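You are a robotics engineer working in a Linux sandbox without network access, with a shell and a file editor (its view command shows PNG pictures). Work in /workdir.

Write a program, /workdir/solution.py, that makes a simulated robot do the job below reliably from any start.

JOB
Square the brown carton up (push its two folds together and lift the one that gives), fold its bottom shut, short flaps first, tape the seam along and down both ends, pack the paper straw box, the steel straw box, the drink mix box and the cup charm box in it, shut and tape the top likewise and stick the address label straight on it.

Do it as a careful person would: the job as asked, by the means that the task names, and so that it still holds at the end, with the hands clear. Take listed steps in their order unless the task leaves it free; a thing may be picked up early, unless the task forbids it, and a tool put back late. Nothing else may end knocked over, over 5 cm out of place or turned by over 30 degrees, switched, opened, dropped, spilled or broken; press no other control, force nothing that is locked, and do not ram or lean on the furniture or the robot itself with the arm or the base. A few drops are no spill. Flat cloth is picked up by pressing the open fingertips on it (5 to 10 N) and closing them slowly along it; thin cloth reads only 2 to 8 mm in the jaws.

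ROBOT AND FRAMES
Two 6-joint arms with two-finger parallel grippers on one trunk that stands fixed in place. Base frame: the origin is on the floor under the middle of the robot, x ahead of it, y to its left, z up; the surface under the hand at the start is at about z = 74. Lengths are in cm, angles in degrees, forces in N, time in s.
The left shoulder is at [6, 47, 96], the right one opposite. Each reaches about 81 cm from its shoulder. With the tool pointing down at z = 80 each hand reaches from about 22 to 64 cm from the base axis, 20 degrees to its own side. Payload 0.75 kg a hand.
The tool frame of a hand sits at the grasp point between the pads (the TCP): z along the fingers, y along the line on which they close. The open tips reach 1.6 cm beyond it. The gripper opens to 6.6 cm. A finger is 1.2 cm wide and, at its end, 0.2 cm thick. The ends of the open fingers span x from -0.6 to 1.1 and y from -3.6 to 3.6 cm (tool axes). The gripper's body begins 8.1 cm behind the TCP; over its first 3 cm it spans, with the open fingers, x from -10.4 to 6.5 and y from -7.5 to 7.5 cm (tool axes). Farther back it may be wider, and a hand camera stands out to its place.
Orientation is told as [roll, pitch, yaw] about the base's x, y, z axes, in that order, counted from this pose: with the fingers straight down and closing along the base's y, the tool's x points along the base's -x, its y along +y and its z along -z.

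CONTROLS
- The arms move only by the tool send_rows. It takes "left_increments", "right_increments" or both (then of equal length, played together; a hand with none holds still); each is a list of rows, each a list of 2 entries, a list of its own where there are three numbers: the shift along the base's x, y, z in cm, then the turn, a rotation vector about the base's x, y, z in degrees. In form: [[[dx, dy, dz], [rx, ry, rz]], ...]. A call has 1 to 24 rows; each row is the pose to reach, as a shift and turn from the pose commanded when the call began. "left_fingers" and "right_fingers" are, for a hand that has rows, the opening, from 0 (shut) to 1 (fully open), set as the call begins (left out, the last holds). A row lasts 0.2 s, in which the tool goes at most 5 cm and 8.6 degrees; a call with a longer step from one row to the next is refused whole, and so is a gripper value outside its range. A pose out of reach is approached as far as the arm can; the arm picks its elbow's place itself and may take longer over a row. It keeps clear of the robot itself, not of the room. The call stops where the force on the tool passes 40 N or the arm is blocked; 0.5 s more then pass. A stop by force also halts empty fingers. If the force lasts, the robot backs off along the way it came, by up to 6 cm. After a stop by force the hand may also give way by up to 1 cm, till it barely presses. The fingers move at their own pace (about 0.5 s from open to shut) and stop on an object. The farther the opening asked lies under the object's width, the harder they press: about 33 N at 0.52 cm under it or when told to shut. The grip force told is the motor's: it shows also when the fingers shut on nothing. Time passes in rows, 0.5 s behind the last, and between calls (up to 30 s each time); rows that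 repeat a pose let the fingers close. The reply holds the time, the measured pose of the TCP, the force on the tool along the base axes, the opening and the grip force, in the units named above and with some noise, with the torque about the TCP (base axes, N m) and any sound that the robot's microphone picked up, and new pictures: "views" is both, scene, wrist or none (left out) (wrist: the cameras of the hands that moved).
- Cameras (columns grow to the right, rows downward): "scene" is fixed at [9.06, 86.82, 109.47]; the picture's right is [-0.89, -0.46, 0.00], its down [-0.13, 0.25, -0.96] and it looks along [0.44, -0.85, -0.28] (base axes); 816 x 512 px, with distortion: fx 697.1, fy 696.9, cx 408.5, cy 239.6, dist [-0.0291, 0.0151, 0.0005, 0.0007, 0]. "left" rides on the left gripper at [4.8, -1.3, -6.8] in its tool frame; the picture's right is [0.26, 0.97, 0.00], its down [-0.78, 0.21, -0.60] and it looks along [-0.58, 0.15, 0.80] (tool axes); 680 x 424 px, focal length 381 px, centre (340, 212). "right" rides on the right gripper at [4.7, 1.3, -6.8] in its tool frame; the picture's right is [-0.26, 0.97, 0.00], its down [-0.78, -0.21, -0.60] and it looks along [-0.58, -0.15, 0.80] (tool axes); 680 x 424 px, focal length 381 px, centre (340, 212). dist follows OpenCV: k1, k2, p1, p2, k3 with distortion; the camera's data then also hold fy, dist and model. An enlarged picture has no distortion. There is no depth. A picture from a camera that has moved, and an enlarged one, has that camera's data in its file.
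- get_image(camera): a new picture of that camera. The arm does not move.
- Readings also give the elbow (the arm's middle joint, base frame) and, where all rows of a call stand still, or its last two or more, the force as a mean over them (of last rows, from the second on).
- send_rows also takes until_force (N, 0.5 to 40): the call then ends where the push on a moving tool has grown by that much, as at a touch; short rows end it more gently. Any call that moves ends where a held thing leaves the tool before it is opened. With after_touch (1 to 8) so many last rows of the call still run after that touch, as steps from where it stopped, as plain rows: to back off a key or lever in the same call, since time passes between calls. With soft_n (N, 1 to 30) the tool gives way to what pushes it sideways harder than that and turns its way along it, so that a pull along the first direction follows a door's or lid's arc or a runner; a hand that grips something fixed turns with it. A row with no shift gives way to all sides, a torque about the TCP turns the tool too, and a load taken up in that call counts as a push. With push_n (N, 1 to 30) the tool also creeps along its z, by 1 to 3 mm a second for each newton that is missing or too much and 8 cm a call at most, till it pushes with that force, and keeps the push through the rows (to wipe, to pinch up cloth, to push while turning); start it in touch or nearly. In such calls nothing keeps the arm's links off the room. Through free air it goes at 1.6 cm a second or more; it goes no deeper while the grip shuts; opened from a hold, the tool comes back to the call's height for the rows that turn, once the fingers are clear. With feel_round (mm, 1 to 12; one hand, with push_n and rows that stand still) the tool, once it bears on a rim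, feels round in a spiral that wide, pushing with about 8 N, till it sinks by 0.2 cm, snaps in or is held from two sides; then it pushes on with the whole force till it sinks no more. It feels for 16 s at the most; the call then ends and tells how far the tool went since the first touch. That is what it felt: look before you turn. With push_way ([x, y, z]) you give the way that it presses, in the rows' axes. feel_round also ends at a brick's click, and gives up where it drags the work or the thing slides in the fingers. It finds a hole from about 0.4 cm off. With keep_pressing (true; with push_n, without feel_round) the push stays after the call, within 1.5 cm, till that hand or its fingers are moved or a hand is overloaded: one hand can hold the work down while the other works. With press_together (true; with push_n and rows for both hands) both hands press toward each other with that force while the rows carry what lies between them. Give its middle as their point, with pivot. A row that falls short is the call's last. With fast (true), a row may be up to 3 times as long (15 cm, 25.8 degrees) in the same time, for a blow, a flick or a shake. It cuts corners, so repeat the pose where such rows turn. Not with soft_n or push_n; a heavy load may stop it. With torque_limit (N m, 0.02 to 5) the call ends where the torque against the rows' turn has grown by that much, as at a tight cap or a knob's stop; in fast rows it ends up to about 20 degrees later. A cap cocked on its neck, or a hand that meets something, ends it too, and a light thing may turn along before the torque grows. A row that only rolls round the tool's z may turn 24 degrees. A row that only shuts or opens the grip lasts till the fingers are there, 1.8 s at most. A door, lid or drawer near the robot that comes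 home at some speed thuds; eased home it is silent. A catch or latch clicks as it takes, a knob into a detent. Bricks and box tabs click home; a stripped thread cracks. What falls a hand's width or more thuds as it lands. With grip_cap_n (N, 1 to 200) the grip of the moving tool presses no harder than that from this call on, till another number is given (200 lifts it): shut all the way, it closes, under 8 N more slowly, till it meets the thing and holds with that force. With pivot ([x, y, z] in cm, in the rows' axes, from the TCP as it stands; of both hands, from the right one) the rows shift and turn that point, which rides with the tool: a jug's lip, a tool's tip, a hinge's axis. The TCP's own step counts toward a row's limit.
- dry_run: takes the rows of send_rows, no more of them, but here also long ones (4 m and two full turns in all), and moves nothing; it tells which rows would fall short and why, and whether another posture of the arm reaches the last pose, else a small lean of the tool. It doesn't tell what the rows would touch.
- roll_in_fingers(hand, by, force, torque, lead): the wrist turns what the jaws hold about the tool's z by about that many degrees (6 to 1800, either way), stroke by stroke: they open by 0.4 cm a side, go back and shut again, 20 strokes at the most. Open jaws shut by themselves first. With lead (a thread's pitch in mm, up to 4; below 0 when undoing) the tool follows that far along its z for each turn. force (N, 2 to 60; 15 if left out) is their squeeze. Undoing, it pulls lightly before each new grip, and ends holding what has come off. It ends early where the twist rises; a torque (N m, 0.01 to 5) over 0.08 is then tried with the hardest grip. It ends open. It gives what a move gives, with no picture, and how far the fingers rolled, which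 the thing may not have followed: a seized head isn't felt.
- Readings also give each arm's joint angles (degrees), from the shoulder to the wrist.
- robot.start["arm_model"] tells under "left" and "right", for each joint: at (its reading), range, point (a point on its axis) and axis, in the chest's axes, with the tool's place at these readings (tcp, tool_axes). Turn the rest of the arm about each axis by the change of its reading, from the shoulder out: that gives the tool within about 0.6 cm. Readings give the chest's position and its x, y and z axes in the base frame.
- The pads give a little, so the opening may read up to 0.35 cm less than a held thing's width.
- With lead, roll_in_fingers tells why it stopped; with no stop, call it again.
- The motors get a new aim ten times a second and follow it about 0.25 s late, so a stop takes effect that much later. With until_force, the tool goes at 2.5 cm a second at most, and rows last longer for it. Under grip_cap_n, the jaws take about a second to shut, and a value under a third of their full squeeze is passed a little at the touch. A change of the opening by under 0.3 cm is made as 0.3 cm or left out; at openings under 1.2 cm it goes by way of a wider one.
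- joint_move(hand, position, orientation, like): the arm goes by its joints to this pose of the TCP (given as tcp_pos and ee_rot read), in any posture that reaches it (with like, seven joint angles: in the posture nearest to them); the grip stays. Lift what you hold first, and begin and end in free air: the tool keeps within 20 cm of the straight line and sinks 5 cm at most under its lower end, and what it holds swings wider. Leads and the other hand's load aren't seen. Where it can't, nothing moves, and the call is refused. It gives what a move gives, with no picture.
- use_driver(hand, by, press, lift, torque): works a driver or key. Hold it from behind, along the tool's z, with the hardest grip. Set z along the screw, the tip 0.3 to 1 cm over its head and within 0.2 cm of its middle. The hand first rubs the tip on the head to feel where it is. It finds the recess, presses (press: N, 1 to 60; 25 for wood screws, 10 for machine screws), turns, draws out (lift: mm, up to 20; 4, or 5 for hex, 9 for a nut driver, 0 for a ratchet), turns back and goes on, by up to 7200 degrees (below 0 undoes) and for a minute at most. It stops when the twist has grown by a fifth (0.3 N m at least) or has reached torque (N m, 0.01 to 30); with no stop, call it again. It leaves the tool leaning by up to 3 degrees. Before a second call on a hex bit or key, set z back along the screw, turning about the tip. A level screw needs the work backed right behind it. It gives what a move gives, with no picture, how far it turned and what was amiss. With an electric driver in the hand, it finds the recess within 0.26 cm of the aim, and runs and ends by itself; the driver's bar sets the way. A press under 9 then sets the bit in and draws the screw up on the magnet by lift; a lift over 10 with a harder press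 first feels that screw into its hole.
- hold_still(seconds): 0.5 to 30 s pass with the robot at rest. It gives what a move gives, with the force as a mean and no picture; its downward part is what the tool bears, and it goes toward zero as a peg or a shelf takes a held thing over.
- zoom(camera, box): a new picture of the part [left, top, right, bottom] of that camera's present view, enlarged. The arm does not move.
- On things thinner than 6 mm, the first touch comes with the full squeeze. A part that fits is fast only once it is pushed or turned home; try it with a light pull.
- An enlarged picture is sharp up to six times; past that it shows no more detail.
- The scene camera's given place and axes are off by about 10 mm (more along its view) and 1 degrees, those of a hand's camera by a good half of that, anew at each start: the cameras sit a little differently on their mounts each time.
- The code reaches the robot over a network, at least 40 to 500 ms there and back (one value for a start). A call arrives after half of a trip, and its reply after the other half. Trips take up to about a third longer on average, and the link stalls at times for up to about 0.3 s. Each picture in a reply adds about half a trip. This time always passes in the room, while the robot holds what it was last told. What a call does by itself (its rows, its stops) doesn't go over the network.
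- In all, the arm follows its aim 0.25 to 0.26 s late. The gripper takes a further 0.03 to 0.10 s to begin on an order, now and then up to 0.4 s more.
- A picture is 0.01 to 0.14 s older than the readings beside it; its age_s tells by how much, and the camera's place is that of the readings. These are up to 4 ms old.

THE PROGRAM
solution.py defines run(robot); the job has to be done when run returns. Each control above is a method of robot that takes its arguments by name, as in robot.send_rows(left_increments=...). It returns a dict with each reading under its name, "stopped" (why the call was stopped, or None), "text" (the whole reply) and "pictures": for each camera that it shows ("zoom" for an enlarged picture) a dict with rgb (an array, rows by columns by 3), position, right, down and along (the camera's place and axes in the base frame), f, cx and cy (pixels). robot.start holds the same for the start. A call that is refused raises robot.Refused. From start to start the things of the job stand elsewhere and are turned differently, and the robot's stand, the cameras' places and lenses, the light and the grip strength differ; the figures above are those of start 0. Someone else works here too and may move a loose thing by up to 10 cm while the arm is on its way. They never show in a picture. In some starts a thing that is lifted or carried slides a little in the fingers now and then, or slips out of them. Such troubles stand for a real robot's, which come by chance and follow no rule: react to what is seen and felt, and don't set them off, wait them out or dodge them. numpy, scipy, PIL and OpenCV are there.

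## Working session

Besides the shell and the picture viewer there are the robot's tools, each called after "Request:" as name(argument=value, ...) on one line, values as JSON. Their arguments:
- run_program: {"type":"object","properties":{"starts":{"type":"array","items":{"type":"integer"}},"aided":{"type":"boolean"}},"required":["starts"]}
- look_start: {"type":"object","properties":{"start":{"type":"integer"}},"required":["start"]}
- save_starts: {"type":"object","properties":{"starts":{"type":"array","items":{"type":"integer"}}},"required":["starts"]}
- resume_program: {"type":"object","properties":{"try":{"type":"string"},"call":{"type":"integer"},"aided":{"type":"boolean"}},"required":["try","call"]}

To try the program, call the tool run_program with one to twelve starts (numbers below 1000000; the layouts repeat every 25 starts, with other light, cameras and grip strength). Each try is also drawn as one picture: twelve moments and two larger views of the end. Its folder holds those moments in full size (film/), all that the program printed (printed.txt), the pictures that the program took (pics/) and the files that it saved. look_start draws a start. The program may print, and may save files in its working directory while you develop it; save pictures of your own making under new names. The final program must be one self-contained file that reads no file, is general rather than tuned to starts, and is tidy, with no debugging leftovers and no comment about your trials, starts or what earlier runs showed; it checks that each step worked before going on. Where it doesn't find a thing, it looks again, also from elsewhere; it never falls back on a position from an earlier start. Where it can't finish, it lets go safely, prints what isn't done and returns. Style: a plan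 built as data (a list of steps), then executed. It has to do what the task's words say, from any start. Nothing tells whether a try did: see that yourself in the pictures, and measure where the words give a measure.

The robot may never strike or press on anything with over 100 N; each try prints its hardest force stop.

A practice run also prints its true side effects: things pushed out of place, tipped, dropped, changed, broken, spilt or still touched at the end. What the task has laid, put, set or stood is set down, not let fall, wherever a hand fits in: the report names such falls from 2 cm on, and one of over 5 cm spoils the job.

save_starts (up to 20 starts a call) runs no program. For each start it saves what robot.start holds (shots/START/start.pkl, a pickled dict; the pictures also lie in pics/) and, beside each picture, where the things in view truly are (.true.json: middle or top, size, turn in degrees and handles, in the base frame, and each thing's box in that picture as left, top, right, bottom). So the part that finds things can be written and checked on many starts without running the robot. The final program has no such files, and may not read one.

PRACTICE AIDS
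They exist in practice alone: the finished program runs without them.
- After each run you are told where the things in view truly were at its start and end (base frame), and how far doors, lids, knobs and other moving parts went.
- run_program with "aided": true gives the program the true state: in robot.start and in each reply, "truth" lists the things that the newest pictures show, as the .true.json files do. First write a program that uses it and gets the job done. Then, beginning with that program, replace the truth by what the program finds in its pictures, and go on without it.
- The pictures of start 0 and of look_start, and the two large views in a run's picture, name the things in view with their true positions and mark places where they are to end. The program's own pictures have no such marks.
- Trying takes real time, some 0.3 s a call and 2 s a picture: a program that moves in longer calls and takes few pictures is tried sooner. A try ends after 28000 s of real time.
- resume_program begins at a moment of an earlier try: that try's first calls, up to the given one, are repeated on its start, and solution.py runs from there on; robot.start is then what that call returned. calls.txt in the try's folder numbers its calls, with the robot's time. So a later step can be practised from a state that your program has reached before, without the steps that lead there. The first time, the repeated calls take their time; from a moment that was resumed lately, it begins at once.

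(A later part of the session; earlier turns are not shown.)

Request:
run_program(starts=[1016,1012,1002,1004,1007,1009,1011,1014,1017,1020,1022,1023], aided=false)

```text
start 1016: the program ran to its end; ended at 1910 s after 800 calls; force stops 0; side effects: none; picture: runs/112_start1016/film.png
truly, at the start (base frame, cm): brown carton middle [44.0, 4.0, 74.2], turned -90.0 degrees; paper straw box middle [47.5, 45.4, 76.0], turned -5.0 degrees; brown carton inside top [39.8, 4.0, 81.3], turned -90.0 degrees; steel straw box middle [46.8, 38.2, 75.6], turned -5.0 degrees; drink mix box middle [51.3, 30.4, 76.2], turned -5.0 degrees; cup charm box middle [41.0, 31.3, 75.9], turned -5.0 degrees; address label middle [52.2, -26.4, 81.5], turned -86.0 degrees; red tape gun middle [42.9, -43.9, 76.9], turned -5.0 degrees; white goods tray middle [46.8, 38.1, 74.6], turned -95.0 degrees; brown carton left bottom flap middle [36.0, 7.5, 74.8], turned to 0.0 degrees (shut 90.0, open 0.0); brown carton left wall middle [44.0, 7.6, 74.8], turned to 2.0 degrees (shut 90.0, open 0.0); brown carton front bottom flap middle [35.6, 4.0, 74.2], turned to 0.0 degrees (shut 90.0, open 0.0); brown carton left top flap middle [52.0, 7.6, 74.8], turned to 0.0 degrees (shut 90.0, open 0.0); brown carton front top flap middle [52.4, 4.1, 74.2], turned to 0.0 degrees (shut 90.0, open 0.0); label feeder middle [54.8, -26.2, 77.7], turned -86.0 degrees
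truly, at the end (base frame, cm): brown carton middle [46.3, -4.7, 79.0], turned -90.0 degrees; address label middle [36.1, -4.7, 84.0], turned 0.0 degrees; red tape gun middle [42.5, -43.4, 76.9], turned -6.0 degrees; white goods tray middle [46.8, 38.1, 74.6], turned -95.0 degrees; label feeder middle [50.7, -27.3, 77.7], turned -85.0 degrees; brown carton right top flap middle [39.2, -11.9, 83.4], turned to 90.0 degrees (shut 90.0, open 0.0); brown carton right wall middle [39.2, -15.4, 79.0], turned to 89.9 degrees (shut 90.0, open 0.0)
truly, parts that move: brown carton left bottom flap turns from 90 (shut) to 0 (open) degrees: 0 at the start, 0 to 133 on the way, 89.7 at the end; brown carton left wall turns from 90 (shut) to 0 (open) degrees: 2 at the start, 2 to 135 on the way, 89.9 at the end; brown carton front bottom flap turns from 90 (shut) to 0 (open) degrees: 0 at the start, 0 to 90.3 on the way, 90 at the end; brown carton left top flap turns from 90 (shut) to 0 (open) degrees: 0 at the start, 0 to 133.9 on the way, 90 at the end; brown carton front top flap turns from 90 (shut) to 0 (open) degrees: 0 at the start, -89.1 to 90.3 on the way, 90.1 at the end; brown carton back bottom flap turns from 90 (shut) to 0 (open) degrees: 0 at the start, -1.3 to 90.3 on the way, 90 at the end; brown carton back wall turns from 90 (shut) to 0 (open) degrees: 178 at the start, 45 to 178 on the way, 90.1 at the end; brown carton back top flap turns from 90 (shut) to 0 (open) degrees: 0 at the start, -110.3 to 90.3 on the way, 90.3 at the end
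find the things
square the carton up
  the carton has not stayed open
stand it bottom up
fold the bottom shut
tape the bottom
have the gun back in its place after the bottom
turn it over
spread its top flaps
pack the paper straw box
pack the steel straw box
pack the drink mix box
pack the cup charm box
fold the top shut
tape the top
have the gun back in its place after the top
stick the label on
press the label down
The job is done.

start 1012: the program ran to its end; ended at 1621 s after 784 calls; force stops 0; side effects: none; picture: runs/112_start1012/film.png
truly, at the start (base frame, cm): brown carton middle [48.4, -11.0, 74.2], turned -85.0 degrees; paper straw box middle [51.0, 30.1, 76.0], turned -5.0 degrees; brown carton inside top [44.2, -11.4, 81.3], turned -85.0 degrees; steel straw box middle [50.3, 22.9, 75.6], turned -5.0 degrees; drink mix box middle [54.8, 15.0, 76.2], turned -5.0 degrees; cup charm box middle [44.5, 16.0, 75.9], turned -5.0 degrees; address label middle [56.3, -41.9, 81.5], turned -81.0 degrees; brown carton left bottom flap middle [40.1, -8.3, 74.8], turned to 0.0 degrees (shut 90.0, open 0.0); brown carton front bottom flap middle [40.0, -11.8, 74.2], turned to 0.0 degrees (shut 90.0, open 0.0); brown carton back bottom flap middle [41.4, -25.8, 75.1], turned to 0.0 degrees (shut 90.0, open 0.0); brown carton left wall middle [48.1, -7.6, 74.8], turned to 2.0 degrees (shut 90.0, open 0.0); brown carton back wall middle [49.7, -25.0, 75.1], turned to 178.0 degrees (shut 90.0, open 0.0); brown carton left top flap middle [56.0, -6.8, 74.8], turned to 0.0 degrees (shut 90.0, open 0.0); brown carton front top flap middle [56.7, -10.3, 74.2], turned to 0.0 degrees (shut 90.0, open 0.0); brown carton back top flap middle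 [58.1, -24.2, 75.1], turned to 0.0 degrees (shut 90.0, open 0.0); white goods tray middle [50.3, 22.8, 74.6], turned -95.0 degrees
truly, at the end (base frame, cm): brown carton middle [46.9, -12.4, 79.0], turned -93.0 degrees; address label middle [36.6, -12.1, 84.0], turned -3.0 degrees; brown carton right top flap middle [39.2, -19.4, 83.4], turned to 89.9 degrees (shut 90.0, open 0.0); brown carton right wall middle [39.2, -23.0, 79.0], turned to 87.6 degrees (shut 90.0, open 0.0); red tape gun middle [50.0, -56.7, 76.9], turned -2.0 degrees; label feeder middle [58.9, -41.5, 77.7], turned -81.0 degrees; brown carton back top flap middle [36.1, -12.4, 83.8], turned to 90.2 degrees (shut 90.0, open 0.0); brown carton front top flap middle [43.3, -12.2, 83.8], turned to 90.1 degrees (shut 90.0, open 0.0); brown carton back wall middle [32.5, -12.2, 79.0], turned to 92.4 degrees (shut 90.0, open 0.0)
truly, parts that move: brown carton left bottom flap turns from 90 (shut) to 0 (open) degrees: 0 at the start, 0 to 133.2 on the way, 89.7 at the end; brown carton front bottom flap turns from 90 (shut) to 0 (open) degrees: 0 at the start, 0 to 90.3 on the way, 90 at the end; brown carton back bottom flap turns from 90 (shut) to 0 (open) degrees: 0 at the start, -1.3 to 90.3 on the way, 90 at the end; brown carton left wall turns from 90 (shut) to 0 (open) degrees: 2 at the start, 2 to 135 on the way, 87.6 at the end; brown carton back wall turns from 90 (shut) to 0 (open) degrees: 178 at the start, 45 to 178 on the way, 92.4 at the end; brown carton left top flap turns from 90 (shut) to 0 (open) degrees: 0 at the start, 0 to 128.4 on the way, 89.9 at the end; brown carton front top flap turns from 90 (shut) to 0 (open) degrees: 0 at the start, -96.7 to 90.3 on the way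, 90.1 at the end; brown carton back top flap turns from 90 (shut) to 0 (open) degrees: 0 at the start, -100 to 90.3 on the way, 90.2 at the end
find the things
square the carton up
stand it bottom up
fold the bottom shut
tape the bottom
have the gun back in its place after the bottom
turn it over
spread its top flaps
pack the paper straw box
pack the steel straw box
pack the drink mix box
pack the cup charm box
fold the top shut
tape the top
have the gun back in its place after the top
stick the label on
press the label down
The job is done.

start 1002: the program ran to its end; ended at 1724 s after 778 calls; force stops 0; side effects: none; picture: runs/112_start1002/film.png
truly, at the start (base frame, cm): brown carton middle [48.1, 3.2, 74.2], turned -87.0 degrees; paper straw box middle [46.5, 44.7, 76.0], turned 7.0 degrees; brown carton inside top [43.9, 2.9, 81.3], turned -87.0 degrees; steel straw box middle [47.4, 37.6, 75.6], turned 7.0 degrees; drink mix box middle [53.4, 30.9, 76.2], turned 7.0 degrees; cup charm box middle [43.1, 29.6, 75.9], turned 7.0 degrees; address label middle [58.0, -27.1, 81.5], turned -89.0 degrees; white goods tray middle [47.4, 37.5, 74.6], turned -83.0 degrees; brown carton back bottom flap middle [40.6, -11.3, 75.1], turned to 0.0 degrees (shut 90.0, open 0.0); brown carton front bottom flap middle [39.8, 2.7, 74.2], turned to 0.0 degrees (shut 90.0, open 0.0); brown carton left bottom flap middle [39.9, 6.2, 74.8], turned to 0.0 degrees (shut 90.0, open 0.0); brown carton right bottom flap middle [41.2, -14.8, 74.4], turned to -0.0 degrees (shut 90.0, open 0.0); brown carton back wall middle [48.9, -10.8, 75.1], turned to 178.0 degrees (shut 90.0, open 0.0); brown carton left wall middle [47.9, 6.7, 74.8], turned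 to 2.0 degrees (shut 90.0, open 0.0); brown carton left top flap middle [55.9, 7.1, 74.8], turned to 0.0 degrees (shut 90.0, open 0.0); yellow t-shirt middle [68.5, 61.8, 77.2], its own corners (two of the hem, then the upper outer ends) [[69.0, 53.9, 74.1], [68.2, 61.1, 74.1], [78.4, 66.8, 74.1], [60.9, 56.4, 74.1]], the middle of its top edge [70.8, 70.2, 74.5], 21% lying open
truly, at the end (base frame, cm): brown carton middle [46.8, -5.4, 79.0], turned -90.0 degrees; address label middle [36.8, -5.2, 84.0], turned 0.0 degrees; red tape gun middle [50.8, -43.6, 76.9], turned -9.0 degrees; white goods tray middle [47.5, 37.5, 74.6], turned -83.0 degrees; brown carton right top flap middle [39.5, -12.5, 83.4], turned to 89.9 degrees (shut 90.0, open 0.0); brown carton right wall middle [39.5, -16.1, 79.0], turned to 89.4 degrees (shut 90.0, open 0.0)
truly, parts that move: brown carton back bottom flap turns from 90 (shut) to 0 (open) degrees: 0 at the start, -1.3 to 90.3 on the way, 90 at the end; brown carton front bottom flap turns from 90 (shut) to 0 (open) degrees: 0 at the start, 0 to 90.3 on the way, 90 at the end; brown carton left bottom flap turns from 90 (shut) to 0 (open) degrees: 0 at the start, 0 to 132.9 on the way, 89.7 at the end; brown carton right bottom flap turns from 90 (shut) to 0 (open) degrees: -0 at the start, -0.1 to 132.9 on the way, 89.7 at the end; brown carton back wall turns from 90 (shut) to 0 (open) degrees: 178 at the start, 45 to 178 on the way, 90.6 at the end; brown carton left wall turns from 90 (shut) to 0 (open) degrees: 2 at the start, 2 to 92.6 on the way, 89.4 at the end; brown carton left top flap turns from 90 (shut) to 0 (open) degrees: 0 at the start, 0 to 133.9 on the way, 89.9 at the end; brown carton front top flap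 turns from 90 (shut) to 0 (open) degrees: 0 at the start, -97.3 to 90.3 on the way, 90.1 at the end
find the things
square the carton up
stand it bottom up
fold the bottom shut
tape the bottom
have the gun back in its place after the bottom
turn it over
spread its top flaps
pack the paper straw box
  a move was stopped: stopped in row 4 (left hand): the held thing left the tool; the commanded pose is now the measured one
  the paper straw box is not seen in the carton
pack the steel straw box
pack the drink mix box
pack the cup charm box
fold the top shut
tape the top
have the gun back in its place after the top
stick the label on
press the label down
The job is done.

start 1004: the program ran to its end; ended at 1525 s after 750 calls; force stops 0; side effects: none; picture: runs/112_start1004/film.png
truly, at the start (base frame, cm): brown carton middle [49.1, -5.0, 74.2], turned -72.0 degrees; paper straw box middle [52.4, 35.8, 76.0], turned -2.0 degrees; brown carton inside top [45.0, -6.3, 81.3], turned -72.0 degrees; steel straw box middle [52.2, 28.6, 75.6], turned -2.0 degrees; drink mix box middle [57.1, 21.0, 76.2], turned -2.0 degrees; cup charm box middle [46.7, 21.4, 75.9], turned -2.0 degrees; address label middle [59.4, -37.0, 81.5], turned -90.0 degrees; brown carton back bottom flap middle [45.3, -20.9, 75.1], turned to 0.0 degrees (shut 90.0, open 0.0); brown carton front bottom flap middle [41.1, -7.6, 74.2], turned to 0.0 degrees (shut 90.0, open 0.0); brown carton left bottom flap middle [40.4, -4.1, 74.8], turned to 0.0 degrees (shut 90.0, open 0.0); brown carton back wall middle [53.3, -18.3, 75.1], turned to 178.0 degrees (shut 90.0, open 0.0); brown carton left wall middle [48.0, -1.7, 74.8], turned to 2.0 degrees (shut 90.0, open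 0.0); brown carton back top flap middle [61.3, -15.8, 75.1], turned to 0.0 degrees (shut 90.0, open 0.0); brown carton front top flap middle [57.0, -2.5, 74.2], turned to 0.0 degrees (shut 90.0, open 0.0); brown carton left top flap middle [55.6, 0.8, 74.8], turned to 0.0 degrees (shut 90.0, open 0.0); white goods tray middle [52.2, 28.5, 74.6], turned -92.0 degrees
truly, at the end (base frame, cm): brown carton middle [46.0, -12.5, 79.0], turned -90.0 degrees; address label middle [36.2, -12.5, 84.0], turned 0.0 degrees; brown carton right top flap middle [38.9, -19.6, 83.4], turned to 90.0 degrees (shut 90.0, open 0.0); brown carton right wall middle [38.9, -23.2, 79.0], turned to 89.9 degrees (shut 90.0, open 0.0); red tape gun middle [48.3, -53.5, 76.9], turned -11.0 degrees; brown carton back top flap middle [35.2, -12.5, 83.8], turned to 90.3 degrees (shut 90.0, open 0.0); brown carton front top flap middle [42.5, -12.5, 83.8], turned to 90.0 degrees (shut 90.0, open 0.0); brown carton back wall middle [31.7, -12.5, 79.0], turned to 90.1 degrees (shut 90.0, open 0.0); white goods tray middle [52.2, 28.5, 74.6], turned -92.0 degrees
truly, parts that move: brown carton back bottom flap turns from 90 (shut) to 0 (open) degrees: 0 at the start, -1.3 to 90.3 on the way, 90 at the end; brown carton front bottom flap turns from 90 (shut) to 0 (open) degrees: 0 at the start, 0 to 90.3 on the way, 90 at the end; brown carton left bottom flap turns from 90 (shut) to 0 (open) degrees: 0 at the start, 0 to 133.1 on the way, 89.7 at the end; brown carton back wall turns from 90 (shut) to 0 (open) degrees: 178 at the start, 45 to 178 on the way, 90.1 at the end; brown carton left wall turns from 90 (shut) to 0 (open) degrees: 2 at the start, 2 to 135 on the way, 89.9 at the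 end; brown carton back top flap turns from 90 (shut) to 0 (open) degrees: 0 at the start, -107.4 to 90.3 on the way, 90.3 at the end; brown carton front top flap turns from 90 (shut) to 0 (open) degrees: 0 at the start, -102.5 to 90.3 on the way, 90 at the end; brown carton left top flap turns from 90 (shut) to 0 (open) degrees: 0 at the start, 0 to 133.6 on the way, 90 at the end
find the things
square the carton up
stand it bottom up
fold the bottom shut
tape the bottom
have the gun back in its place after the bottom
turn it over
spread its top flaps
pack the paper straw box
pack the steel straw box
pack the drink mix box
pack the cup charm box
fold the top shut
tape the top
have the gun back in its place after the top
stick the label on
press the label down
The job is done.

start 1007: the program ran to its end; ended at 1633 s after 778 calls; force stops 0; side effects: none; picture: runs/112_start1007/film.png
truly, at the start (base frame, cm): brown carton middle [47.3, -5.5, 74.2], turned -83.0 degrees; paper straw box middle [47.1, 36.3, 76.0], turned 12.0 degrees; brown carton inside top [43.1, -6.0, 81.3], turned -83.0 degrees; steel straw box middle [48.6, 29.2, 75.6], turned 12.0 degrees; drink mix box middle [55.2, 23.1, 76.2], turned 12.0 degrees; cup charm box middle [45.1, 20.9, 75.9], turned 12.0 degrees; address label middle [58.3, -37.3, 81.5], turned -86.0 degrees; brown carton back bottom flap middle [40.6, -20.4, 75.1], turned to 0.0 degrees (shut 90.0, open 0.0); brown carton back wall middle [49.0, -19.4, 75.1], turned to 178.0 degrees (shut 90.0, open 0.0); brown carton front bottom flap middle [39.0, -6.5, 74.2], turned to 0.0 degrees (shut 90.0, open 0.0); brown carton left bottom flap middle [39.0, -3.0, 74.8], turned to 0.0 degrees (shut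 90.0, open 0.0); brown carton left wall middle [46.9, -2.0, 74.8], turned to 2.0 degrees (shut 90.0, open 0.0); brown carton back top flap middle [57.3, -18.4, 75.1], turned to 0.0 degrees (shut 90.0, open 0.0); white goods tray middle [48.6, 29.1, 74.6], turned -78.0 degrees; brown carton front top flap middle [55.6, -4.5, 74.2], turned to 0.0 degrees (shut 90.0, open 0.0); brown carton left top flap middle [54.8, -1.1, 74.8], turned to 0.0 degrees (shut 90.0, open 0.0)
truly, at the end (base frame, cm): brown carton middle [46.3, -11.5, 79.0], turned -90.0 degrees; address label middle [36.4, -11.6, 84.0], turned 0.0 degrees; brown carton right top flap middle [39.2, -18.7, 83.4], turned to 89.9 degrees (shut 90.0, open 0.0); brown carton right wall middle [39.2, -22.2, 79.0], turned to 89.9 degrees (shut 90.0, open 0.0); red tape gun middle [49.9, -54.3, 76.9], turned 7.0 degrees; brown carton back top flap middle [35.5, -11.6, 83.8], turned to 90.3 degrees (shut 90.0, open 0.0); white goods tray middle [49.0, 27.8, 74.6], turned -77.0 degrees; brown carton front top flap middle [42.7, -11.5, 83.8], turned to 89.9 degrees (shut 90.0, open 0.0); label feeder middle [60.9, -37.1, 77.7], turned -86.0 degrees; brown carton back wall middle [31.9, -11.6, 79.0], turned to 90.1 degrees (shut 90.0, open 0.0)
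truly, parts that move: brown carton back bottom flap turns from 90 (shut) to 0 (open) degrees: 0 at the start, -1.3 to 90.2 on the way, 90 at the end; brown carton back wall turns from 90 (shut) to 0 (open) degrees: 178 at the start, 45 to 178 on the way, 90.1 at the end; brown carton front bottom flap turns from 90 (shut) to 0 (open) degrees: 0 at the start, -0.1 to 90.4 on the way, 90 at the end; brown carton left bottom flap turns from 90 (shut) to 0 (open) degrees: 0 at the start, 0 to 133.3 on the way, 89.7 at the end; brown carton left wall turns from 90 (shut) to 0 (open) degrees: 2 at the start, 2 to 135 on the way, 89.9 at the end; brown carton back top flap turns from 90 (shut) to 0 (open) degrees: 0 at the start, -108.3 to 90.4 on the way, 90.3 at the end; brown carton front top flap turns from 90 (shut) to 0 (open) degrees: 0 at the start, -98.4 to 90.3 on the way, 89.9 at the end; brown carton left top flap turns from 90 (shut) to 0 (open) degrees: 0 at the start, 0 to 133.6 on the way, 89.9 at the end
find the things
square the carton up
stand it bottom up
fold the bottom shut
tape the bottom
have the gun back in its place after the bottom
turn it over
spread its top flaps
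pack the paper straw box
pack the steel straw box
  the steel straw box is not between the fingers
  the steel straw box is not seen in the carton
pack the drink mix box
pack the cup charm box
fold the top shut
tape the top
have the gun back in its place after the top
stick the label on
press the label down
The job is done.

start 1009: the program ran to its end; ended at 1773 s after 843 calls; force stops 0; side effects: none; picture: runs/112_start1009/film.png
truly, at the start (base frame, cm): brown carton middle [42.4, -5.9, 74.2], turned -82.0 degrees; paper straw box middle [46.2, 36.5, 76.0], turned -7.0 degrees; brown carton inside top [38.3, -6.5, 81.3], turned -82.0 degrees; steel straw box middle [45.3, 29.3, 75.6], turned -7.0 degrees; drink mix box middle [49.5, 21.3, 76.2], turned -7.0 degrees; cup charm box middle [39.2, 22.6, 75.9], turned -7.0 degrees; address label middle [51.0, -36.4, 81.5], turned -93.0 degrees; brown carton back bottom flap middle [36.1, -20.9, 75.1], turned to 0.0 degrees (shut 90.0, open 0.0); brown carton back wall middle [44.4, -19.8, 75.1], turned to 178.0 degrees (shut 90.0, open 0.0); white goods tray middle [45.2, 29.2, 74.6], turned -97.0 degrees; brown carton front bottom flap middle [34.1, -7.1, 74.2], turned to 0.0 degrees (shut 90.0, open 0.0); brown carton left bottom flap middle [34.0, -3.6, 74.8], turned to 0.0 degrees (shut 90.0, open 0.0); brown carton back top flap middle [52.7, -18.6, 75.1], turned to 0.0 degrees (shut 90.0, open 0.0); brown carton left wall middle [41.9, -2.4, 74.8], turned to 2.0 degrees (shut 90.0, open 0.0); brown carton front top flap middle [50.7, -4.7, 74.2], turned to 0.0 degrees (shut 90.0, open 0.0); brown carton left top flap middle [49.8, -1.3, 74.8], turned to 0.0 degrees (shut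 90.0, open 0.0)
truly, at the end (base frame, cm): brown carton middle [44.6, -12.9, 79.0], turned -90.0 degrees; address label middle [34.1, -12.8, 84.0], turned 0.0 degrees; label feeder middle [39.6, -43.8, 77.7], turned -96.0 degrees; red tape gun middle [44.7, -57.4, 76.9], turned 22.0 degrees; brown carton right top flap middle [37.4, -20.1, 83.4], turned to 89.9 degrees (shut 90.0, open 0.0); brown carton right wall middle [37.5, -23.6, 79.0], turned to 89.5 degrees (shut 90.0, open 0.0); white goods tray middle [45.3, 29.2, 74.6], turned -97.0 degrees; brown carton back top flap middle [33.8, -13.0, 83.8], turned to 90.3 degrees (shut 90.0, open 0.0); brown carton front top flap middle [41.0, -12.9, 83.8], turned to 90.1 degrees (shut 90.0, open 0.0); brown carton back wall middle [30.2, -13.0, 79.0], turned to 90.5 degrees (shut 90.0, open 0.0)
truly, parts that move: brown carton back bottom flap turns from 90 (shut) to 0 (open) degrees: 0 at the start, -1.3 to 90.3 on the way, 90 at the end; brown carton back wall turns from 90 (shut) to 0 (open) degrees: 178 at the start, 45 to 178 on the way, 90.5 at the end; brown carton front bottom flap turns from 90 (shut) to 0 (open) degrees: 0 at the start, 0 to 90.4 on the way, 90 at the end; brown carton left bottom flap turns from 90 (shut) to 0 (open) degrees: 0 at the start, 0 to 133.4 on the way, 89.7 at the end; brown carton back top flap turns from 90 (shut) to 0 (open) degrees: 0 at the start, -108.2 to 90.3 on the way, 90.3 at the end; brown carton left wall turns from 90 (shut) to 0 (open) degrees: 2 at the start, 2 to 135 on the way, 89.5 at the end; brown carton front top flap turns from 90 (shut) to 0 (open) degrees: 0 at the start, -93.4 to 90.3 on the way, 90.1 at the end; brown carton left top flap turns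 from 90 (shut) to 0 (open) degrees: 0 at the start, 0 to 134.3 on the way, 89.9 at the end
find the things
square the carton up
stand it bottom up
fold the bottom shut
tape the bottom
have the gun back in its place after the bottom
turn it over
spread its top flaps
pack the paper straw box
  a move was stopped: stopped in row 6 (left hand): the held thing left the tool; the commanded pose is now the measured one
  the paper straw box is not seen in the carton
pack the steel straw box
pack the drink mix box
pack the cup charm box
fold the top shut
tape the top
have the gun back in its place after the top
stick the label on
  a move was stopped: stopped in row 14 (right hand): the held thing left the tool; the commanded pose is now the measured one
  the label is not seen in the hand
  a move was stopped: stopped in row 15 (right hand): the held thing left the tool; the commanded pose is now the measured one
  the label is not seen in the hand
press the label down
The job is done.

start 1011: the program ran to its end; ended at 1718 s after 733 calls; force stops 0; side effects: none; picture: runs/112_start1011/film.png
truly, at the start (base frame, cm): brown carton middle [44.8, -5.4, 74.2], turned -83.0 degrees; paper straw box middle [44.8, 35.1, 76.0], turned 10.0 degrees; brown carton inside top [40.6, -5.9, 81.3], turned -83.0 degrees; steel straw box middle [46.0, 28.0, 75.6], turned 10.0 degrees; drink mix box middle [52.4, 21.6, 76.2], turned 10.0 degrees; cup charm box middle [42.2, 19.8, 75.9], turned 10.0 degrees; address label middle [51.8, -36.9, 81.5], turned -84.0 degrees; brown carton back bottom flap middle [38.2, -20.3, 75.1], turned to 0.0 degrees (shut 90.0, open 0.0); brown carton back wall middle [46.5, -19.2, 75.1], turned to 178.0 degrees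 (shut 90.0, open 0.0); brown carton front bottom flap middle [36.5, -6.4, 74.2], turned to 0.0 degrees (shut 90.0, open 0.0); brown carton left bottom flap middle [36.5, -2.8, 74.8], turned to 0.0 degrees (shut 90.0, open 0.0); brown carton left wall middle [44.4, -1.9, 74.8], turned to 2.0 degrees (shut 90.0, open 0.0); brown carton back top flap middle [54.8, -18.2, 75.1], turned to 0.0 degrees (shut 90.0, open 0.0); brown carton front top flap middle [53.1, -4.3, 74.2], turned to 0.0 degrees (shut 90.0, open 0.0); brown carton left top flap middle [52.3, -0.9, 74.8], turned to 0.0 degrees (shut 90.0, open 0.0); white goods tray middle [46.0, 27.9, 74.6], turned -80.0 degrees
truly, at the end (base frame, cm): brown carton middle [44.8, -12.5, 79.0], turned -90.0 degrees; address label middle [34.7, -12.4, 84.0], turned 0.0 degrees; red tape gun middle [44.6, -52.2, 76.9], turned -4.0 degrees; brown carton right top flap middle [37.6, -19.6, 83.4], turned to 90.0 degrees (shut 90.0, open 0.0); brown carton right wall middle [37.6, -23.1, 79.0], turned to 89.9 degrees (shut 90.0, open 0.0); label feeder middle [54.4, -36.7, 77.7], turned -84.0 degrees; white goods tray middle [46.0, 27.9, 74.6], turned -80.0 degrees; brown carton back top flap middle [34.0, -12.4, 83.8], turned to 90.3 degrees (shut 90.0, open 0.0); brown carton front top flap middle [41.2, -12.5, 83.8], turned to 90.1 degrees (shut 90.0, open 0.0); brown carton back wall middle [30.4, -12.4, 79.0], turned to 90.1 degrees (shut 90.0, open 0.0)
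truly, parts that move: brown carton back bottom flap turns from 90 (shut) to 0 (open) degrees: 0 at the start, -1.3 to 90.3 on the way, 90 at the end; brown carton back wall turns from 90 (shut) to 0 (open) degrees: 178 at the start, 45 to 178 on the way, 90.1 at the end; brown carton front bottom flap turns from 90 (shut) to 0 (open) degrees: 0 at the start, -0.1 to 90.3 on the way, 90 at the end; brown carton left bottom flap turns from 90 (shut) to 0 (open) degrees: 0 at the start, 0 to 133.8 on the way, 89.7 at the end; brown carton left wall turns from 90 (shut) to 0 (open) degrees: 2 at the start, 2 to 135 on the way, 89.9 at the end; brown carton back top flap turns from 90 (shut) to 0 (open) degrees: 0 at the start, -109.7 to 90.3 on the way, 90.3 at the end; brown carton front top flap turns from 90 (shut) to 0 (open) degrees: 0 at the start, -103.9 to 90.3 on the way, 90.1 at the end; brown carton left top flap turns from 90 (shut) to 0 (open) degrees: 0 at the start, 0 to 134.2 on the way, 90 at the end
find the things
square the carton up
stand it bottom up
fold the bottom shut
tape the bottom
have the gun back in its place after the bottom
turn it over
spread its top flaps
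pack the paper straw box
pack the steel straw box
pack the drink mix box
pack the cup charm box
fold the top shut
tape the top
have the gun back in its place after the top
stick the label on
press the label down
The job is done.

start 1014: the program ran to its end; ended at 1882 s after 806 calls; force stops 0; side effects: none; picture: runs/112_start1014/film.png
truly, at the start (base frame, cm): brown carton middle [42.7, 4.5, 74.2], turned -95.0 degrees; paper straw box middle [44.3, 45.8, 76.0], turned -13.0 degrees; brown carton inside top [38.5, 4.8, 81.3], turned -95.0 degrees; steel straw box middle [42.7, 38.8, 75.6], turned -13.0 degrees; drink mix box middle [46.2, 30.4, 76.2], turned -13.0 degrees; cup charm box middle [36.0, 32.7, 75.9], turned -13.0 degrees; address label middle [54.4, -27.0, 81.5], turned -90.0 degrees; white goods tray middle [42.7, 38.7, 74.6], turned -103.0 degrees; brown carton back bottom flap middle [33.1, -8.7, 75.1], turned to 0.0 degrees (shut 90.0, open 0.0); brown carton front bottom flap middle [34.3, 5.2, 74.2], turned to 0.0 degrees (shut 90.0, open 0.0); brown carton left bottom flap middle [35.0, 8.7, 74.8], turned to 0.0 degrees (shut 90.0, open 0.0); brown carton back wall middle [41.4, -9.5, 75.1], turned to 178.0 degrees (shut 90.0, open 0.0); brown carton left wall middle [43.0, 8.0, 74.8], turned to 2.0 degrees (shut 90.0, open 0.0); brown carton back top flap middle [49.8, -10.2, 75.1], turned to 0.0 degrees (shut 90.0, open 0.0); brown carton front top flap middle [51.0, 3.7, 74.2], turned to 0.0 degrees (shut 90.0, open 0.0); brown carton left top flap middle [50.9, 7.2, 74.8], turned to 0.0 degrees (shut 90.0, open 0.0)
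truly, at the end (base frame, cm): brown carton middle [48.7, -8.6, 79.0], turned -97.0 degrees; address label middle [38.7, -7.5, 84.0], turned -6.0 degrees; white goods tray middle [42.7, 38.7, 74.6], turned -103.0 degrees; red tape gun middle [44.6, -43.3, 76.9], turned 4.0 degrees; brown carton right top flap middle [40.7, -14.8, 83.4], turned to 90.0 degrees (shut 90.0, open 0.0); brown carton right wall middle [40.3, -18.4, 79.0], turned to 89.8 degrees (shut 90.0, open 0.0)
truly, parts that move: brown carton back bottom flap turns from 90 (shut) to 0 (open) degrees: 0 at the start, -1.3 to 90.3 on the way, 90 at the end; brown carton front bottom flap turns from 90 (shut) to 0 (open) degrees: 0 at the start, -0.3 to 90.4 on the way, 90 at the end; brown carton left bottom flap turns from 90 (shut) to 0 (open) degrees: 0 at the start, 0 to 133.4 on the way, 89.7 at the end; brown carton back wall turns from 90 (shut) to 0 (open) degrees: 178 at the start, 45 to 178 on the way, 90.2 at the end; brown carton left wall turns from 90 (shut) to 0 (open) degrees: 2 at the start, 2 to 135 on the way, 89.8 at the end; brown carton back top flap turns from 90 (shut) to 0 (open) degrees: 0 at the start, -107.3 to 90.3 on the way, 90.3 at the end; brown carton front top flap turns from 90 (shut) to 0 (open) degrees: 0 at the start, -93.6 to 90.3 on the way, 90.1 at the end; brown carton left top flap turns from 90 (shut) to 0 (open) degrees: 0 at the start, 0 to 133.5 on the way, 90 at the end
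find the things
square the carton up
stand it bottom up
fold the bottom shut
tape the bottom
have the gun back in its place after the bottom
turn it over
spread its top flaps
pack the paper straw box
pack the steel straw box
pack the drink mix box
pack the cup charm box
fold the top shut
tape the top
  a move was stopped: stopped in row 14 (right hand): the held thing left the tool; the commanded pose is now the measured one
have the gun back in its place after the top
stick the label on
press the label down
The job is done.

start 1017: the program ran to its end; ended at 1616 s after 735 calls; force stops 0; side effects: none; picture: runs/112_start1017/film.png
truly, at the start (base frame, cm): brown carton middle [43.2, -5.4, 74.2], turned -96.0 degrees; paper straw box middle [42.7, 35.7, 76.0], turned 2.0 degrees; brown carton inside top [39.0, -4.9, 81.3], turned -96.0 degrees; steel straw box middle [43.0, 28.5, 75.6], turned 2.0 degrees; drink mix box middle [48.4, 21.2, 76.2], turned 2.0 degrees; cup charm box middle [38.0, 20.9, 75.9], turned 2.0 degrees; address label middle [53.3, -37.6, 81.5], turned -87.0 degrees; brown carton back wall middle [41.6, -19.3, 75.1], turned to 178.0 degrees (shut 90.0, open 0.0); brown carton back bottom flap middle [33.3, -18.3, 75.1], turned to 0.0 degrees (shut 90.0, open 0.0); brown carton back top flap middle [50.0, -20.2, 75.1], turned to 0.0 degrees (shut 90.0, open 0.0); white goods tray middle [43.0, 28.4, 74.6], turned -88.0 degrees; brown carton front bottom flap middle [34.9, -4.4, 74.2], turned to 0.0 degrees (shut 90.0, open 0.0); brown carton left wall middle [43.6, -1.9, 74.8], turned to 2.0 degrees (shut 90.0, open 0.0); brown carton left bottom flap middle [35.7, -1.0, 74.8], turned to 0.0 degrees (shut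 90.0, open 0.0); brown carton front top flap middle [51.5, -6.3, 74.2], turned to 0.0 degrees (shut 90.0, open 0.0); brown carton left top flap middle [51.5, -2.8, 74.8], turned to 0.0 degrees (shut 90.0, open 0.0)
truly, at the end (base frame, cm): brown carton middle [45.8, -12.3, 79.0], turned -89.0 degrees; address label middle [35.5, -12.6, 84.0], turned 2.0 degrees; red tape gun middle [42.9, -51.9, 76.9], turned 2.0 degrees; brown carton right top flap middle [38.8, -19.6, 83.4], turned to 89.9 degrees (shut 90.0, open 0.0); brown carton right wall middle [38.8, -23.2, 79.0], turned to 89.8 degrees (shut 90.0, open 0.0); white goods tray middle [43.0, 28.4, 74.6], turned -88.0 degrees; label feeder middle [55.9, -37.4, 77.7], turned -87.0 degrees; brown carton back top flap middle [35.0, -12.6, 83.8], turned to 90.3 degrees (shut 90.0, open 0.0); brown carton front top flap middle [42.2, -12.4, 83.8], turned to 89.9 degrees (shut 90.0, open 0.0); brown carton back wall middle [31.4, -12.6, 79.0], turned to 90.2 degrees (shut 90.0, open 0.0)
truly, parts that move: brown carton back wall turns from 90 (shut) to 0 (open) degrees: 178 at the start, 45 to 178 on the way, 90.2 at the end; brown carton back bottom flap turns from 90 (shut) to 0 (open) degrees: 0 at the start, -1.2 to 90.3 on the way, 90 at the end; brown carton back top flap turns from 90 (shut) to 0 (open) degrees: 0 at the start, -107.5 to 90.3 on the way, 90.3 at the end; brown carton front bottom flap turns from 90 (shut) to 0 (open) degrees: 0 at the start, -0.7 to 90.3 on the way, 90 at the end; brown carton left wall turns from 90 (shut) to 0 (open) degrees: 2 at the start, 2 to 135 on the way, 89.8 at the end; brown carton left bottom flap turns from 90 (shut) to 0 (open) degrees: 0 at the start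, 0 to 132.9 on the way, 89.7 at the end; brown carton front top flap turns from 90 (shut) to 0 (open) degrees: 0 at the start, -92.7 to 90.3 on the way, 89.9 at the end; brown carton left top flap turns from 90 (shut) to 0 (open) degrees: 0 at the start, 0 to 133.7 on the way, 89.9 at the end
find the things
square the carton up
stand it bottom up
fold the bottom shut
tape the bottom
have the gun back in its place after the bottom
turn it over
spread its top flaps
pack the paper straw box
pack the steel straw box
pack the drink mix box
pack the cup charm box
fold the top shut
tape the top
have the gun back in its place after the top
stick the label on
press the label down
The job is done.

start 1020: the program ran to its end; ended at 1778 s after 749 calls; force stops 0; side effects: none; picture: runs/112_start1020/film.png
truly, at the start (base frame, cm): brown carton middle [46.5, -1.9, 74.2], turned -72.0 degrees; paper straw box middle [40.4, 41.0, 76.0], turned 16.0 degrees; brown carton inside top [42.5, -3.2, 81.3], turned -72.0 degrees; steel straw box middle [42.3, 34.1, 75.6], turned 16.0 degrees; drink mix box middle [49.4, 28.4, 76.2], turned 16.0 degrees; cup charm box middle [39.4, 25.6, 75.9], turned 16.0 degrees; address label middle [54.4, -32.0, 81.5], turned -90.0 degrees; white goods tray middle [42.4, 34.0, 74.6], turned -74.0 degrees; brown carton left bottom flap middle [37.8, -1.0, 74.8], turned to 0.0 degrees (shut 90.0, open 0.0); brown carton front bottom flap middle [38.5, -4.5, 74.2], turned to 0.0 degrees (shut 90.0, open 0.0); brown carton left wall middle [45.4, 1.4, 74.8], turned to 2.0 degrees (shut 90.0, open 0.0); brown carton left top flap middle [53.0, 3.9, 74.8], turned to 0.0 degrees (shut 90.0, open 0.0); brown carton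 back bottom flap middle [42.8, -17.8, 75.1], turned to 0.0 degrees (shut 90.0, open 0.0); brown carton front top flap middle [54.5, 0.6, 74.2], turned to 0.0 degrees (shut 90.0, open 0.0); brown carton back wall middle [50.8, -15.2, 75.1], turned to 178.0 degrees (shut 90.0, open 0.0); brown carton back top flap middle [58.8, -12.7, 75.1], turned to 0.0 degrees (shut 90.0, open 0.0)
truly, at the end (base frame, cm): brown carton middle [46.7, -10.4, 79.0], turned -90.0 degrees; address label middle [36.6, -10.4, 84.0], turned 0.0 degrees; red tape gun middle [46.3, -48.3, 76.9], turned 4.0 degrees; white goods tray middle [42.4, 34.0, 74.6], turned -74.0 degrees; brown carton right top flap middle [39.5, -17.5, 83.4], turned to 89.9 degrees (shut 90.0, open 0.0); brown carton right wall middle [39.5, -21.1, 79.0], turned to 89.8 degrees (shut 90.0, open 0.0); label feeder middle [57.0, -32.0, 77.7], turned -90.0 degrees; brown carton back top flap middle [35.9, -10.4, 83.8], turned to 90.3 degrees (shut 90.0, open 0.0)
truly, parts that move: brown carton left bottom flap turns from 90 (shut) to 0 (open) degrees: 0 at the start, 0 to 133.2 on the way, 89.7 at the end; brown carton front bottom flap turns from 90 (shut) to 0 (open) degrees: 0 at the start, 0 to 90.3 on the way, 90 at the end; brown carton left wall turns from 90 (shut) to 0 (open) degrees: 2 at the start, 2 to 135 on the way, 89.8 at the end; brown carton left top flap turns from 90 (shut) to 0 (open) degrees: 0 at the start, 0 to 133.9 on the way, 89.9 at the end; brown carton back bottom flap turns from 90 (shut) to 0 (open) degrees: 0 at the start, -1.2 to 90.3 on the way, 90 at the end; brown carton front top flap turns from 90 (shut) to 0 (open) degrees: 0 at the start, -97.6 to 90.3 on the way, 90.1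 at the end; brown carton back wall turns from 90 (shut) to 0 (open) degrees: 178 at the start, 45 to 178 on the way, 90.2 at the end; brown carton back top flap turns from 90 (shut) to 0 (open) degrees: 0 at the start, -108.2 to 90.3 on the way, 90.3 at the end
find the things
square the carton up
stand it bottom up
fold the bottom shut
tape the bottom
have the gun back in its place after the bottom
turn it over
spread its top flaps
pack the paper straw box
pack the steel straw box
pack the drink mix box
pack the cup charm box
fold the top shut
tape the top
have the gun back in its place after the top
stick the label on
press the label down
The job is done.

start 1022: the program ran to its end; ended at 1736 s after 760 calls; force stops 0; side effects: none; picture: runs/112_start1022/film.png
truly, at the start (base frame, cm): brown carton middle [44.2, 4.5, 74.2], turned -82.0 degrees; paper straw box middle [44.6, 45.2, 76.0], turned 1.0 degrees; brown carton inside top [40.0, 3.9, 81.3], turned -82.0 degrees; steel straw box middle [44.7, 38.0, 75.6], turned 1.0 degrees; drink mix box middle [50.1, 30.7, 76.2], turned 1.0 degrees; cup charm box middle [39.7, 30.5, 75.9], turned 1.0 degrees; address label middle [54.4, -27.0, 81.5], turned -90.0 degrees; brown carton front bottom flap middle [35.9, 3.4, 74.2], turned to 0.0 degrees (shut 90.0, open 0.0); brown carton left bottom flap middle [35.8, 6.9, 74.8], turned to 0.0 degrees (shut 90.0, open 0.0); brown carton back bottom flap middle [37.9, -10.5, 75.1], turned to 0.0 degrees (shut 90.0, open 0.0); brown carton left wall middle [43.7, 8.0, 74.8], turned to 2.0 degrees (shut 90.0, open 0.0); white goods tray middle [44.7, 37.9, 74.6], turned -89.0 degrees; brown carton back wall middle [46.2, -9.3, 75.1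], turned to 178.0 degrees (shut 90.0, open 0.0); brown carton left top flap middle [51.6, 9.1, 74.8], turned to 0.0 degrees (shut 90.0, open 0.0); brown carton front top flap middle [52.5, 5.7, 74.2], turned to 0.0 degrees (shut 90.0, open 0.0); brown carton back top flap middle [54.5, -8.2, 75.1], turned to 0.0 degrees (shut 90.0, open 0.0)
truly, at the end (base frame, cm): brown carton middle [47.1, -5.0, 79.0], turned -91.0 degrees; address label middle [36.9, -5.1, 84.0], turned -1.0 degrees; red tape gun middle [46.2, -41.7, 76.9], turned -4.0 degrees; white goods tray middle [44.8, 37.9, 74.6], turned -89.0 degrees; brown carton right top flap middle [39.8, -12.1, 83.4], turned to 89.9 degrees (shut 90.0, open 0.0); brown carton right wall middle [39.8, -15.6, 79.0], turned to 89.2 degrees (shut 90.0, open 0.0)
truly, parts that move: brown carton front bottom flap turns from 90 (shut) to 0 (open) degrees: 0 at the start, -0.5 to 90.3 on the way, 90 at the end; brown carton left bottom flap turns from 90 (shut) to 0 (open) degrees: 0 at the start, 0 to 133.6 on the way, 89.7 at the end; brown carton back bottom flap turns from 90 (shut) to 0 (open) degrees: 0 at the start, -1.4 to 90.1 on the way, 90 at the end; brown carton left wall turns from 90 (shut) to 0 (open) degrees: 2 at the start, 2 to 135 on the way, 89.2 at the end; brown carton back wall turns from 90 (shut) to 0 (open) degrees: 178 at the start, 45 to 178 on the way, 90.8 at the end; brown carton left top flap turns from 90 (shut) to 0 (open) degrees: 0 at the start, 0 to 134.1 on the way, 89.9 at the end; brown carton front top flap turns from 90 (shut) to 0 (open) degrees: 0 at the start, -96.2 to 90.3 on the way, 89.6 at the end; brown carton back top flap turns from 90 (shut) to 0 (open) degrees: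 0 at the start, -106 to 90.3 on the way, 90.3 at the end
find the things
square the carton up
stand it bottom up
fold the bottom shut
tape the bottom
have the gun back in its place after the bottom
turn it over
spread its top flaps
pack the paper straw box
  a move was stopped: stopped in row 8 (left hand): the held thing left the tool; the commanded pose is now the measured one
  the paper straw box is not seen in the carton
pack the steel straw box
pack the drink mix box
pack the cup charm box
fold the top shut
tape the top
have the gun back in its place after the top
stick the label on
press the label down
The job is done.

start 1023: the program ran to its end; ended at 1603 s after 771 calls; force stops 0; side effects: none; picture: runs/112_start1023/film.png
truly, at the start (base frame, cm): brown carton middle [42.1, -1.5, 74.2], turned -98.0 degrees; paper straw box middle [46.2, 39.3, 76.0], turned 1.0 degrees; brown carton inside top [37.9, -0.9, 81.3], turned -98.0 degrees; steel straw box middle [46.3, 32.1, 75.6], turned 1.0 degrees; drink mix box middle [51.6, 24.7, 76.2], turned 1.0 degrees; cup charm box middle [41.2, 24.6, 75.9], turned 1.0 degrees; address label middle [54.1, -31.5, 81.5], turned -85.0 degrees; brown carton front bottom flap middle [33.8, -0.3, 74.2], turned to 0.0 degrees (shut 90.0, open 0.0); brown carton left bottom flap middle [34.7, 3.1, 74.8], turned to 0.0 degrees (shut 90.0, open 0.0); brown carton back bottom flap middle [31.8, -14.2, 75.1], turned to 0.0 degrees (shut 90.0, open 0.0); white goods tray middle [46.3, 32.0, 74.6], turned -89.0 degrees; brown carton left wall middle [42.6, 2.0, 74.8], turned to 2.0 degrees (shut 90.0, open 0.0); brown carton back wall middle [40.2, -15.3, 75.1], turned to 178.0 degrees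 (shut 90.0, open 0.0); brown carton left top flap middle [50.5, 0.9, 74.8], turned to 0.0 degrees (shut 90.0, open 0.0); brown carton front top flap middle [50.4, -2.7, 74.2], turned to 0.0 degrees (shut 90.0, open 0.0); brown carton back top flap middle [48.5, -16.5, 75.1], turned to 0.0 degrees (shut 90.0, open 0.0)
truly, at the end (base frame, cm): brown carton middle [46.6, -9.5, 79.0], turned -93.0 degrees; address label middle [36.5, -9.4, 84.0], turned -4.0 degrees; red tape gun middle [43.8, -47.2, 76.9], turned -3.0 degrees; brown carton right top flap middle [38.9, -16.5, 83.4], turned to 90.0 degrees (shut 90.0, open 0.0); white goods tray middle [46.3, 32.0, 74.6], turned -89.0 degrees; brown carton right wall middle [38.9, -20.1, 79.0], turned to 87.4 degrees (shut 90.0, open 0.0); label feeder middle [56.7, -31.3, 77.7], turned -85.0 degrees; brown carton back top flap middle [35.8, -9.6, 83.8], turned to 90.3 degrees (shut 90.0, open 0.0)
truly, parts that move: brown carton front bottom flap turns from 90 (shut) to 0 (open) degrees: 0 at the start, -0.7 to 90.3 on the way, 90 at the end; brown carton left bottom flap turns from 90 (shut) to 0 (open) degrees: 0 at the start, 0 to 132.9 on the way, 89.7 at the end; brown carton back bottom flap turns from 90 (shut) to 0 (open) degrees: 0 at the start, -1.4 to 90.3 on the way, 90 at the end; brown carton left wall turns from 90 (shut) to 0 (open) degrees: 2 at the start, 2 to 135 on the way, 87.4 at the end; brown carton back wall turns from 90 (shut) to 0 (open) degrees: 178 at the start, 45 to 178 on the way, 92.6 at the end; brown carton left top flap turns from 90 (shut) to 0 (open) degrees: 0 at the start, 0 to 133 on the way, 90 at the end; brown carton front top flap turns from 90 (shut) to 0 (open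) degrees: 0 at the start, -105.4 to 90.3 on the way, 89.9 at the end; brown carton back top flap turns from 90 (shut) to 0 (open) degrees: 0 at the start, -111.4 to 90.3 on the way, 90.3 at the end
find the things
square the carton up
stand it bottom up
fold the bottom shut
tape the bottom
have the gun back in its place after the bottom
turn it over
spread its top flaps
pack the paper straw box
pack the steel straw box
pack the drink mix box
pack the cup charm box
  the cup charm box is not between the fingers
  the cup charm box is not seen in the carton
fold the top shut
tape the top
have the gun back in its place after the top
stick the label on
press the label down
The job is done.
```

```bash
cd /workdir; ls runs/112_start1009 runs/112_start1009/film; ls runs/112_start1009/pics/*.png | tail -42 | xargs -n1 basename | tr '\n' ' '; tail -135 runs/112_start1009/calls.txt | awk '{printf "%s:%s:%s ", $1,$2,substr($4,1,4)}'
```

```text
runs/112_start1009:
calls.txt
film
film.png
pics
printed.txt
solution.py

runs/112_start1009/film:
00_0s.png
01_58s.png
02_108s.png
03_172s.png
04_279s.png
05_438s.png
06_605s.png
07_786s.png
08_976s.png
09_1206s.png
10_1485s.png
11_1773s.png
675_left.png 701_left.png 703_left.png 704_left.png 707_left.png 709_left.png 711_left.png 760_right.png 762_left.png 764_right.png 766_left.png 768_right.png 770_left.png 771_right.png 781_left.png 783_right.png 786_right.png 789_right.png 800_left.png 803_left.png 805_left.png 807_left.png 809_left.png 813_left.png 815_right.png 818_right.png 820_right.png 830_left.png 833_left.png 835_left.png 837_left.png 839_left.png 843_left.png 845_right.png 848_right.png 850_right.png 859_left.png 861_left.png 862_left.png 901_left.png 903_right.png 906_left.png 709:1444.6:get_ 710:1446.0:send 711:1448.1:send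 712:1449.2:send 713:1450.9:send 714:1453.0:send 715:1454.6:send 716:1455.7:send 717:1457.6:send 718:1461.3:send 719:1461.5:get_ 720:1465.5:send 721:1465.6:get_ 722:1470.3:send 723:1472.8:send 724:1473.0:get_ 725:1478.5:send 726:1481.4:send 727:1481.5:get_ 728:1483.4:send 729:1484.7:send 730:1485.8:send 731:1487.2:send 732:1488.9:send 733:1492.8:send 734:1493.9:send 735:1495.0:send 736:1500.0:send 737:1500.1:get_ 738:1507.5:send 739:1510.0:send 740:1510.2:get_ 741:1512.6:send 742:1512.8:get_ 743:1515.9:send 744:1516.1:get_ 745:1519.9:send 746:1520.0:get_ 747:1521.5:send 748:1522.6:send 749:1525.1:send 750:1525.2:get_ 751:1528.8:send 752:1529.0:get_ 753:1539.9:send 754:1542.4:send 755:1542.5:get_ 756:1548.1:send 757:1548.2:get_ 758:1550.1:send 759:1551.2:send 760:1552.7:send 761:1556.7:send 762:1560.7:send 763:1561.8:send 764:1562.9:send 765:1567.8:send 766:1568.0:get_ 767:1575.4:send 768:1577.9:send 769:1578.1:get_ 770:1580.5:send 771:1580.6:get_ 772:1583.8:send 773:1583.9:get_ 774:1587.5:send 775:1587.7:get_ 776:1589.1:send 777:1590.2:send 778:1592.7:send 779:1592.8:get_ 780:1596.5:send 781:1596.6:get_ 782:1607.3:send 783:1610.2:send 784:1610.4:get_ 785:1615.2:send 786:1615.3:get_ 787:1617.2:send 788:1618.2:send 789:1619.3:send 790:1620.8:send 791:1622.5:send 792:1626.4:send 793:1631.3:send 794:1635.8:send 795:1635.9:get_ 796:1639.0:send 797:1639.1:get_ 798:1639.6:get_ 799:1641.7:send 800:1642.8:send 801:1643.8:send 802:1647.7:send 803:1653.0:send 804:1654.5:send 805:1655.8:send 806:1656.9:send 807:1658.0:send 808:1662.7:send 809:1664.1:send 810:1666.8:send 811:1668.9:send 812:1670.4:send 813:1674.3:send 814:1675.9:send 815:1677.4:send 816:1682.6:send 817:1687.7:send 818:1692.8:send 819:1698.0:send 820:1700.8:send 821:1702.5:send 822:1707.7:send 823:1712.8:send 824:1717.8:send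 825:1722.9:send 826:1725.8:send 827:1727.5:send 828:1732.6:send 829:1737.7:send 830:1742.8:send 831:1747.8:send 832:1750.8:send 833:1751.9:send 834:1755.0:send 835:1755.2:get_ 836:1758.5:send 837:1758.7:get_ 838:1764.1:send 839:1766.2:send 840:1766.4:get_ 841:1767.6:send 842:1768.7:send 843:1773.2:send 
```

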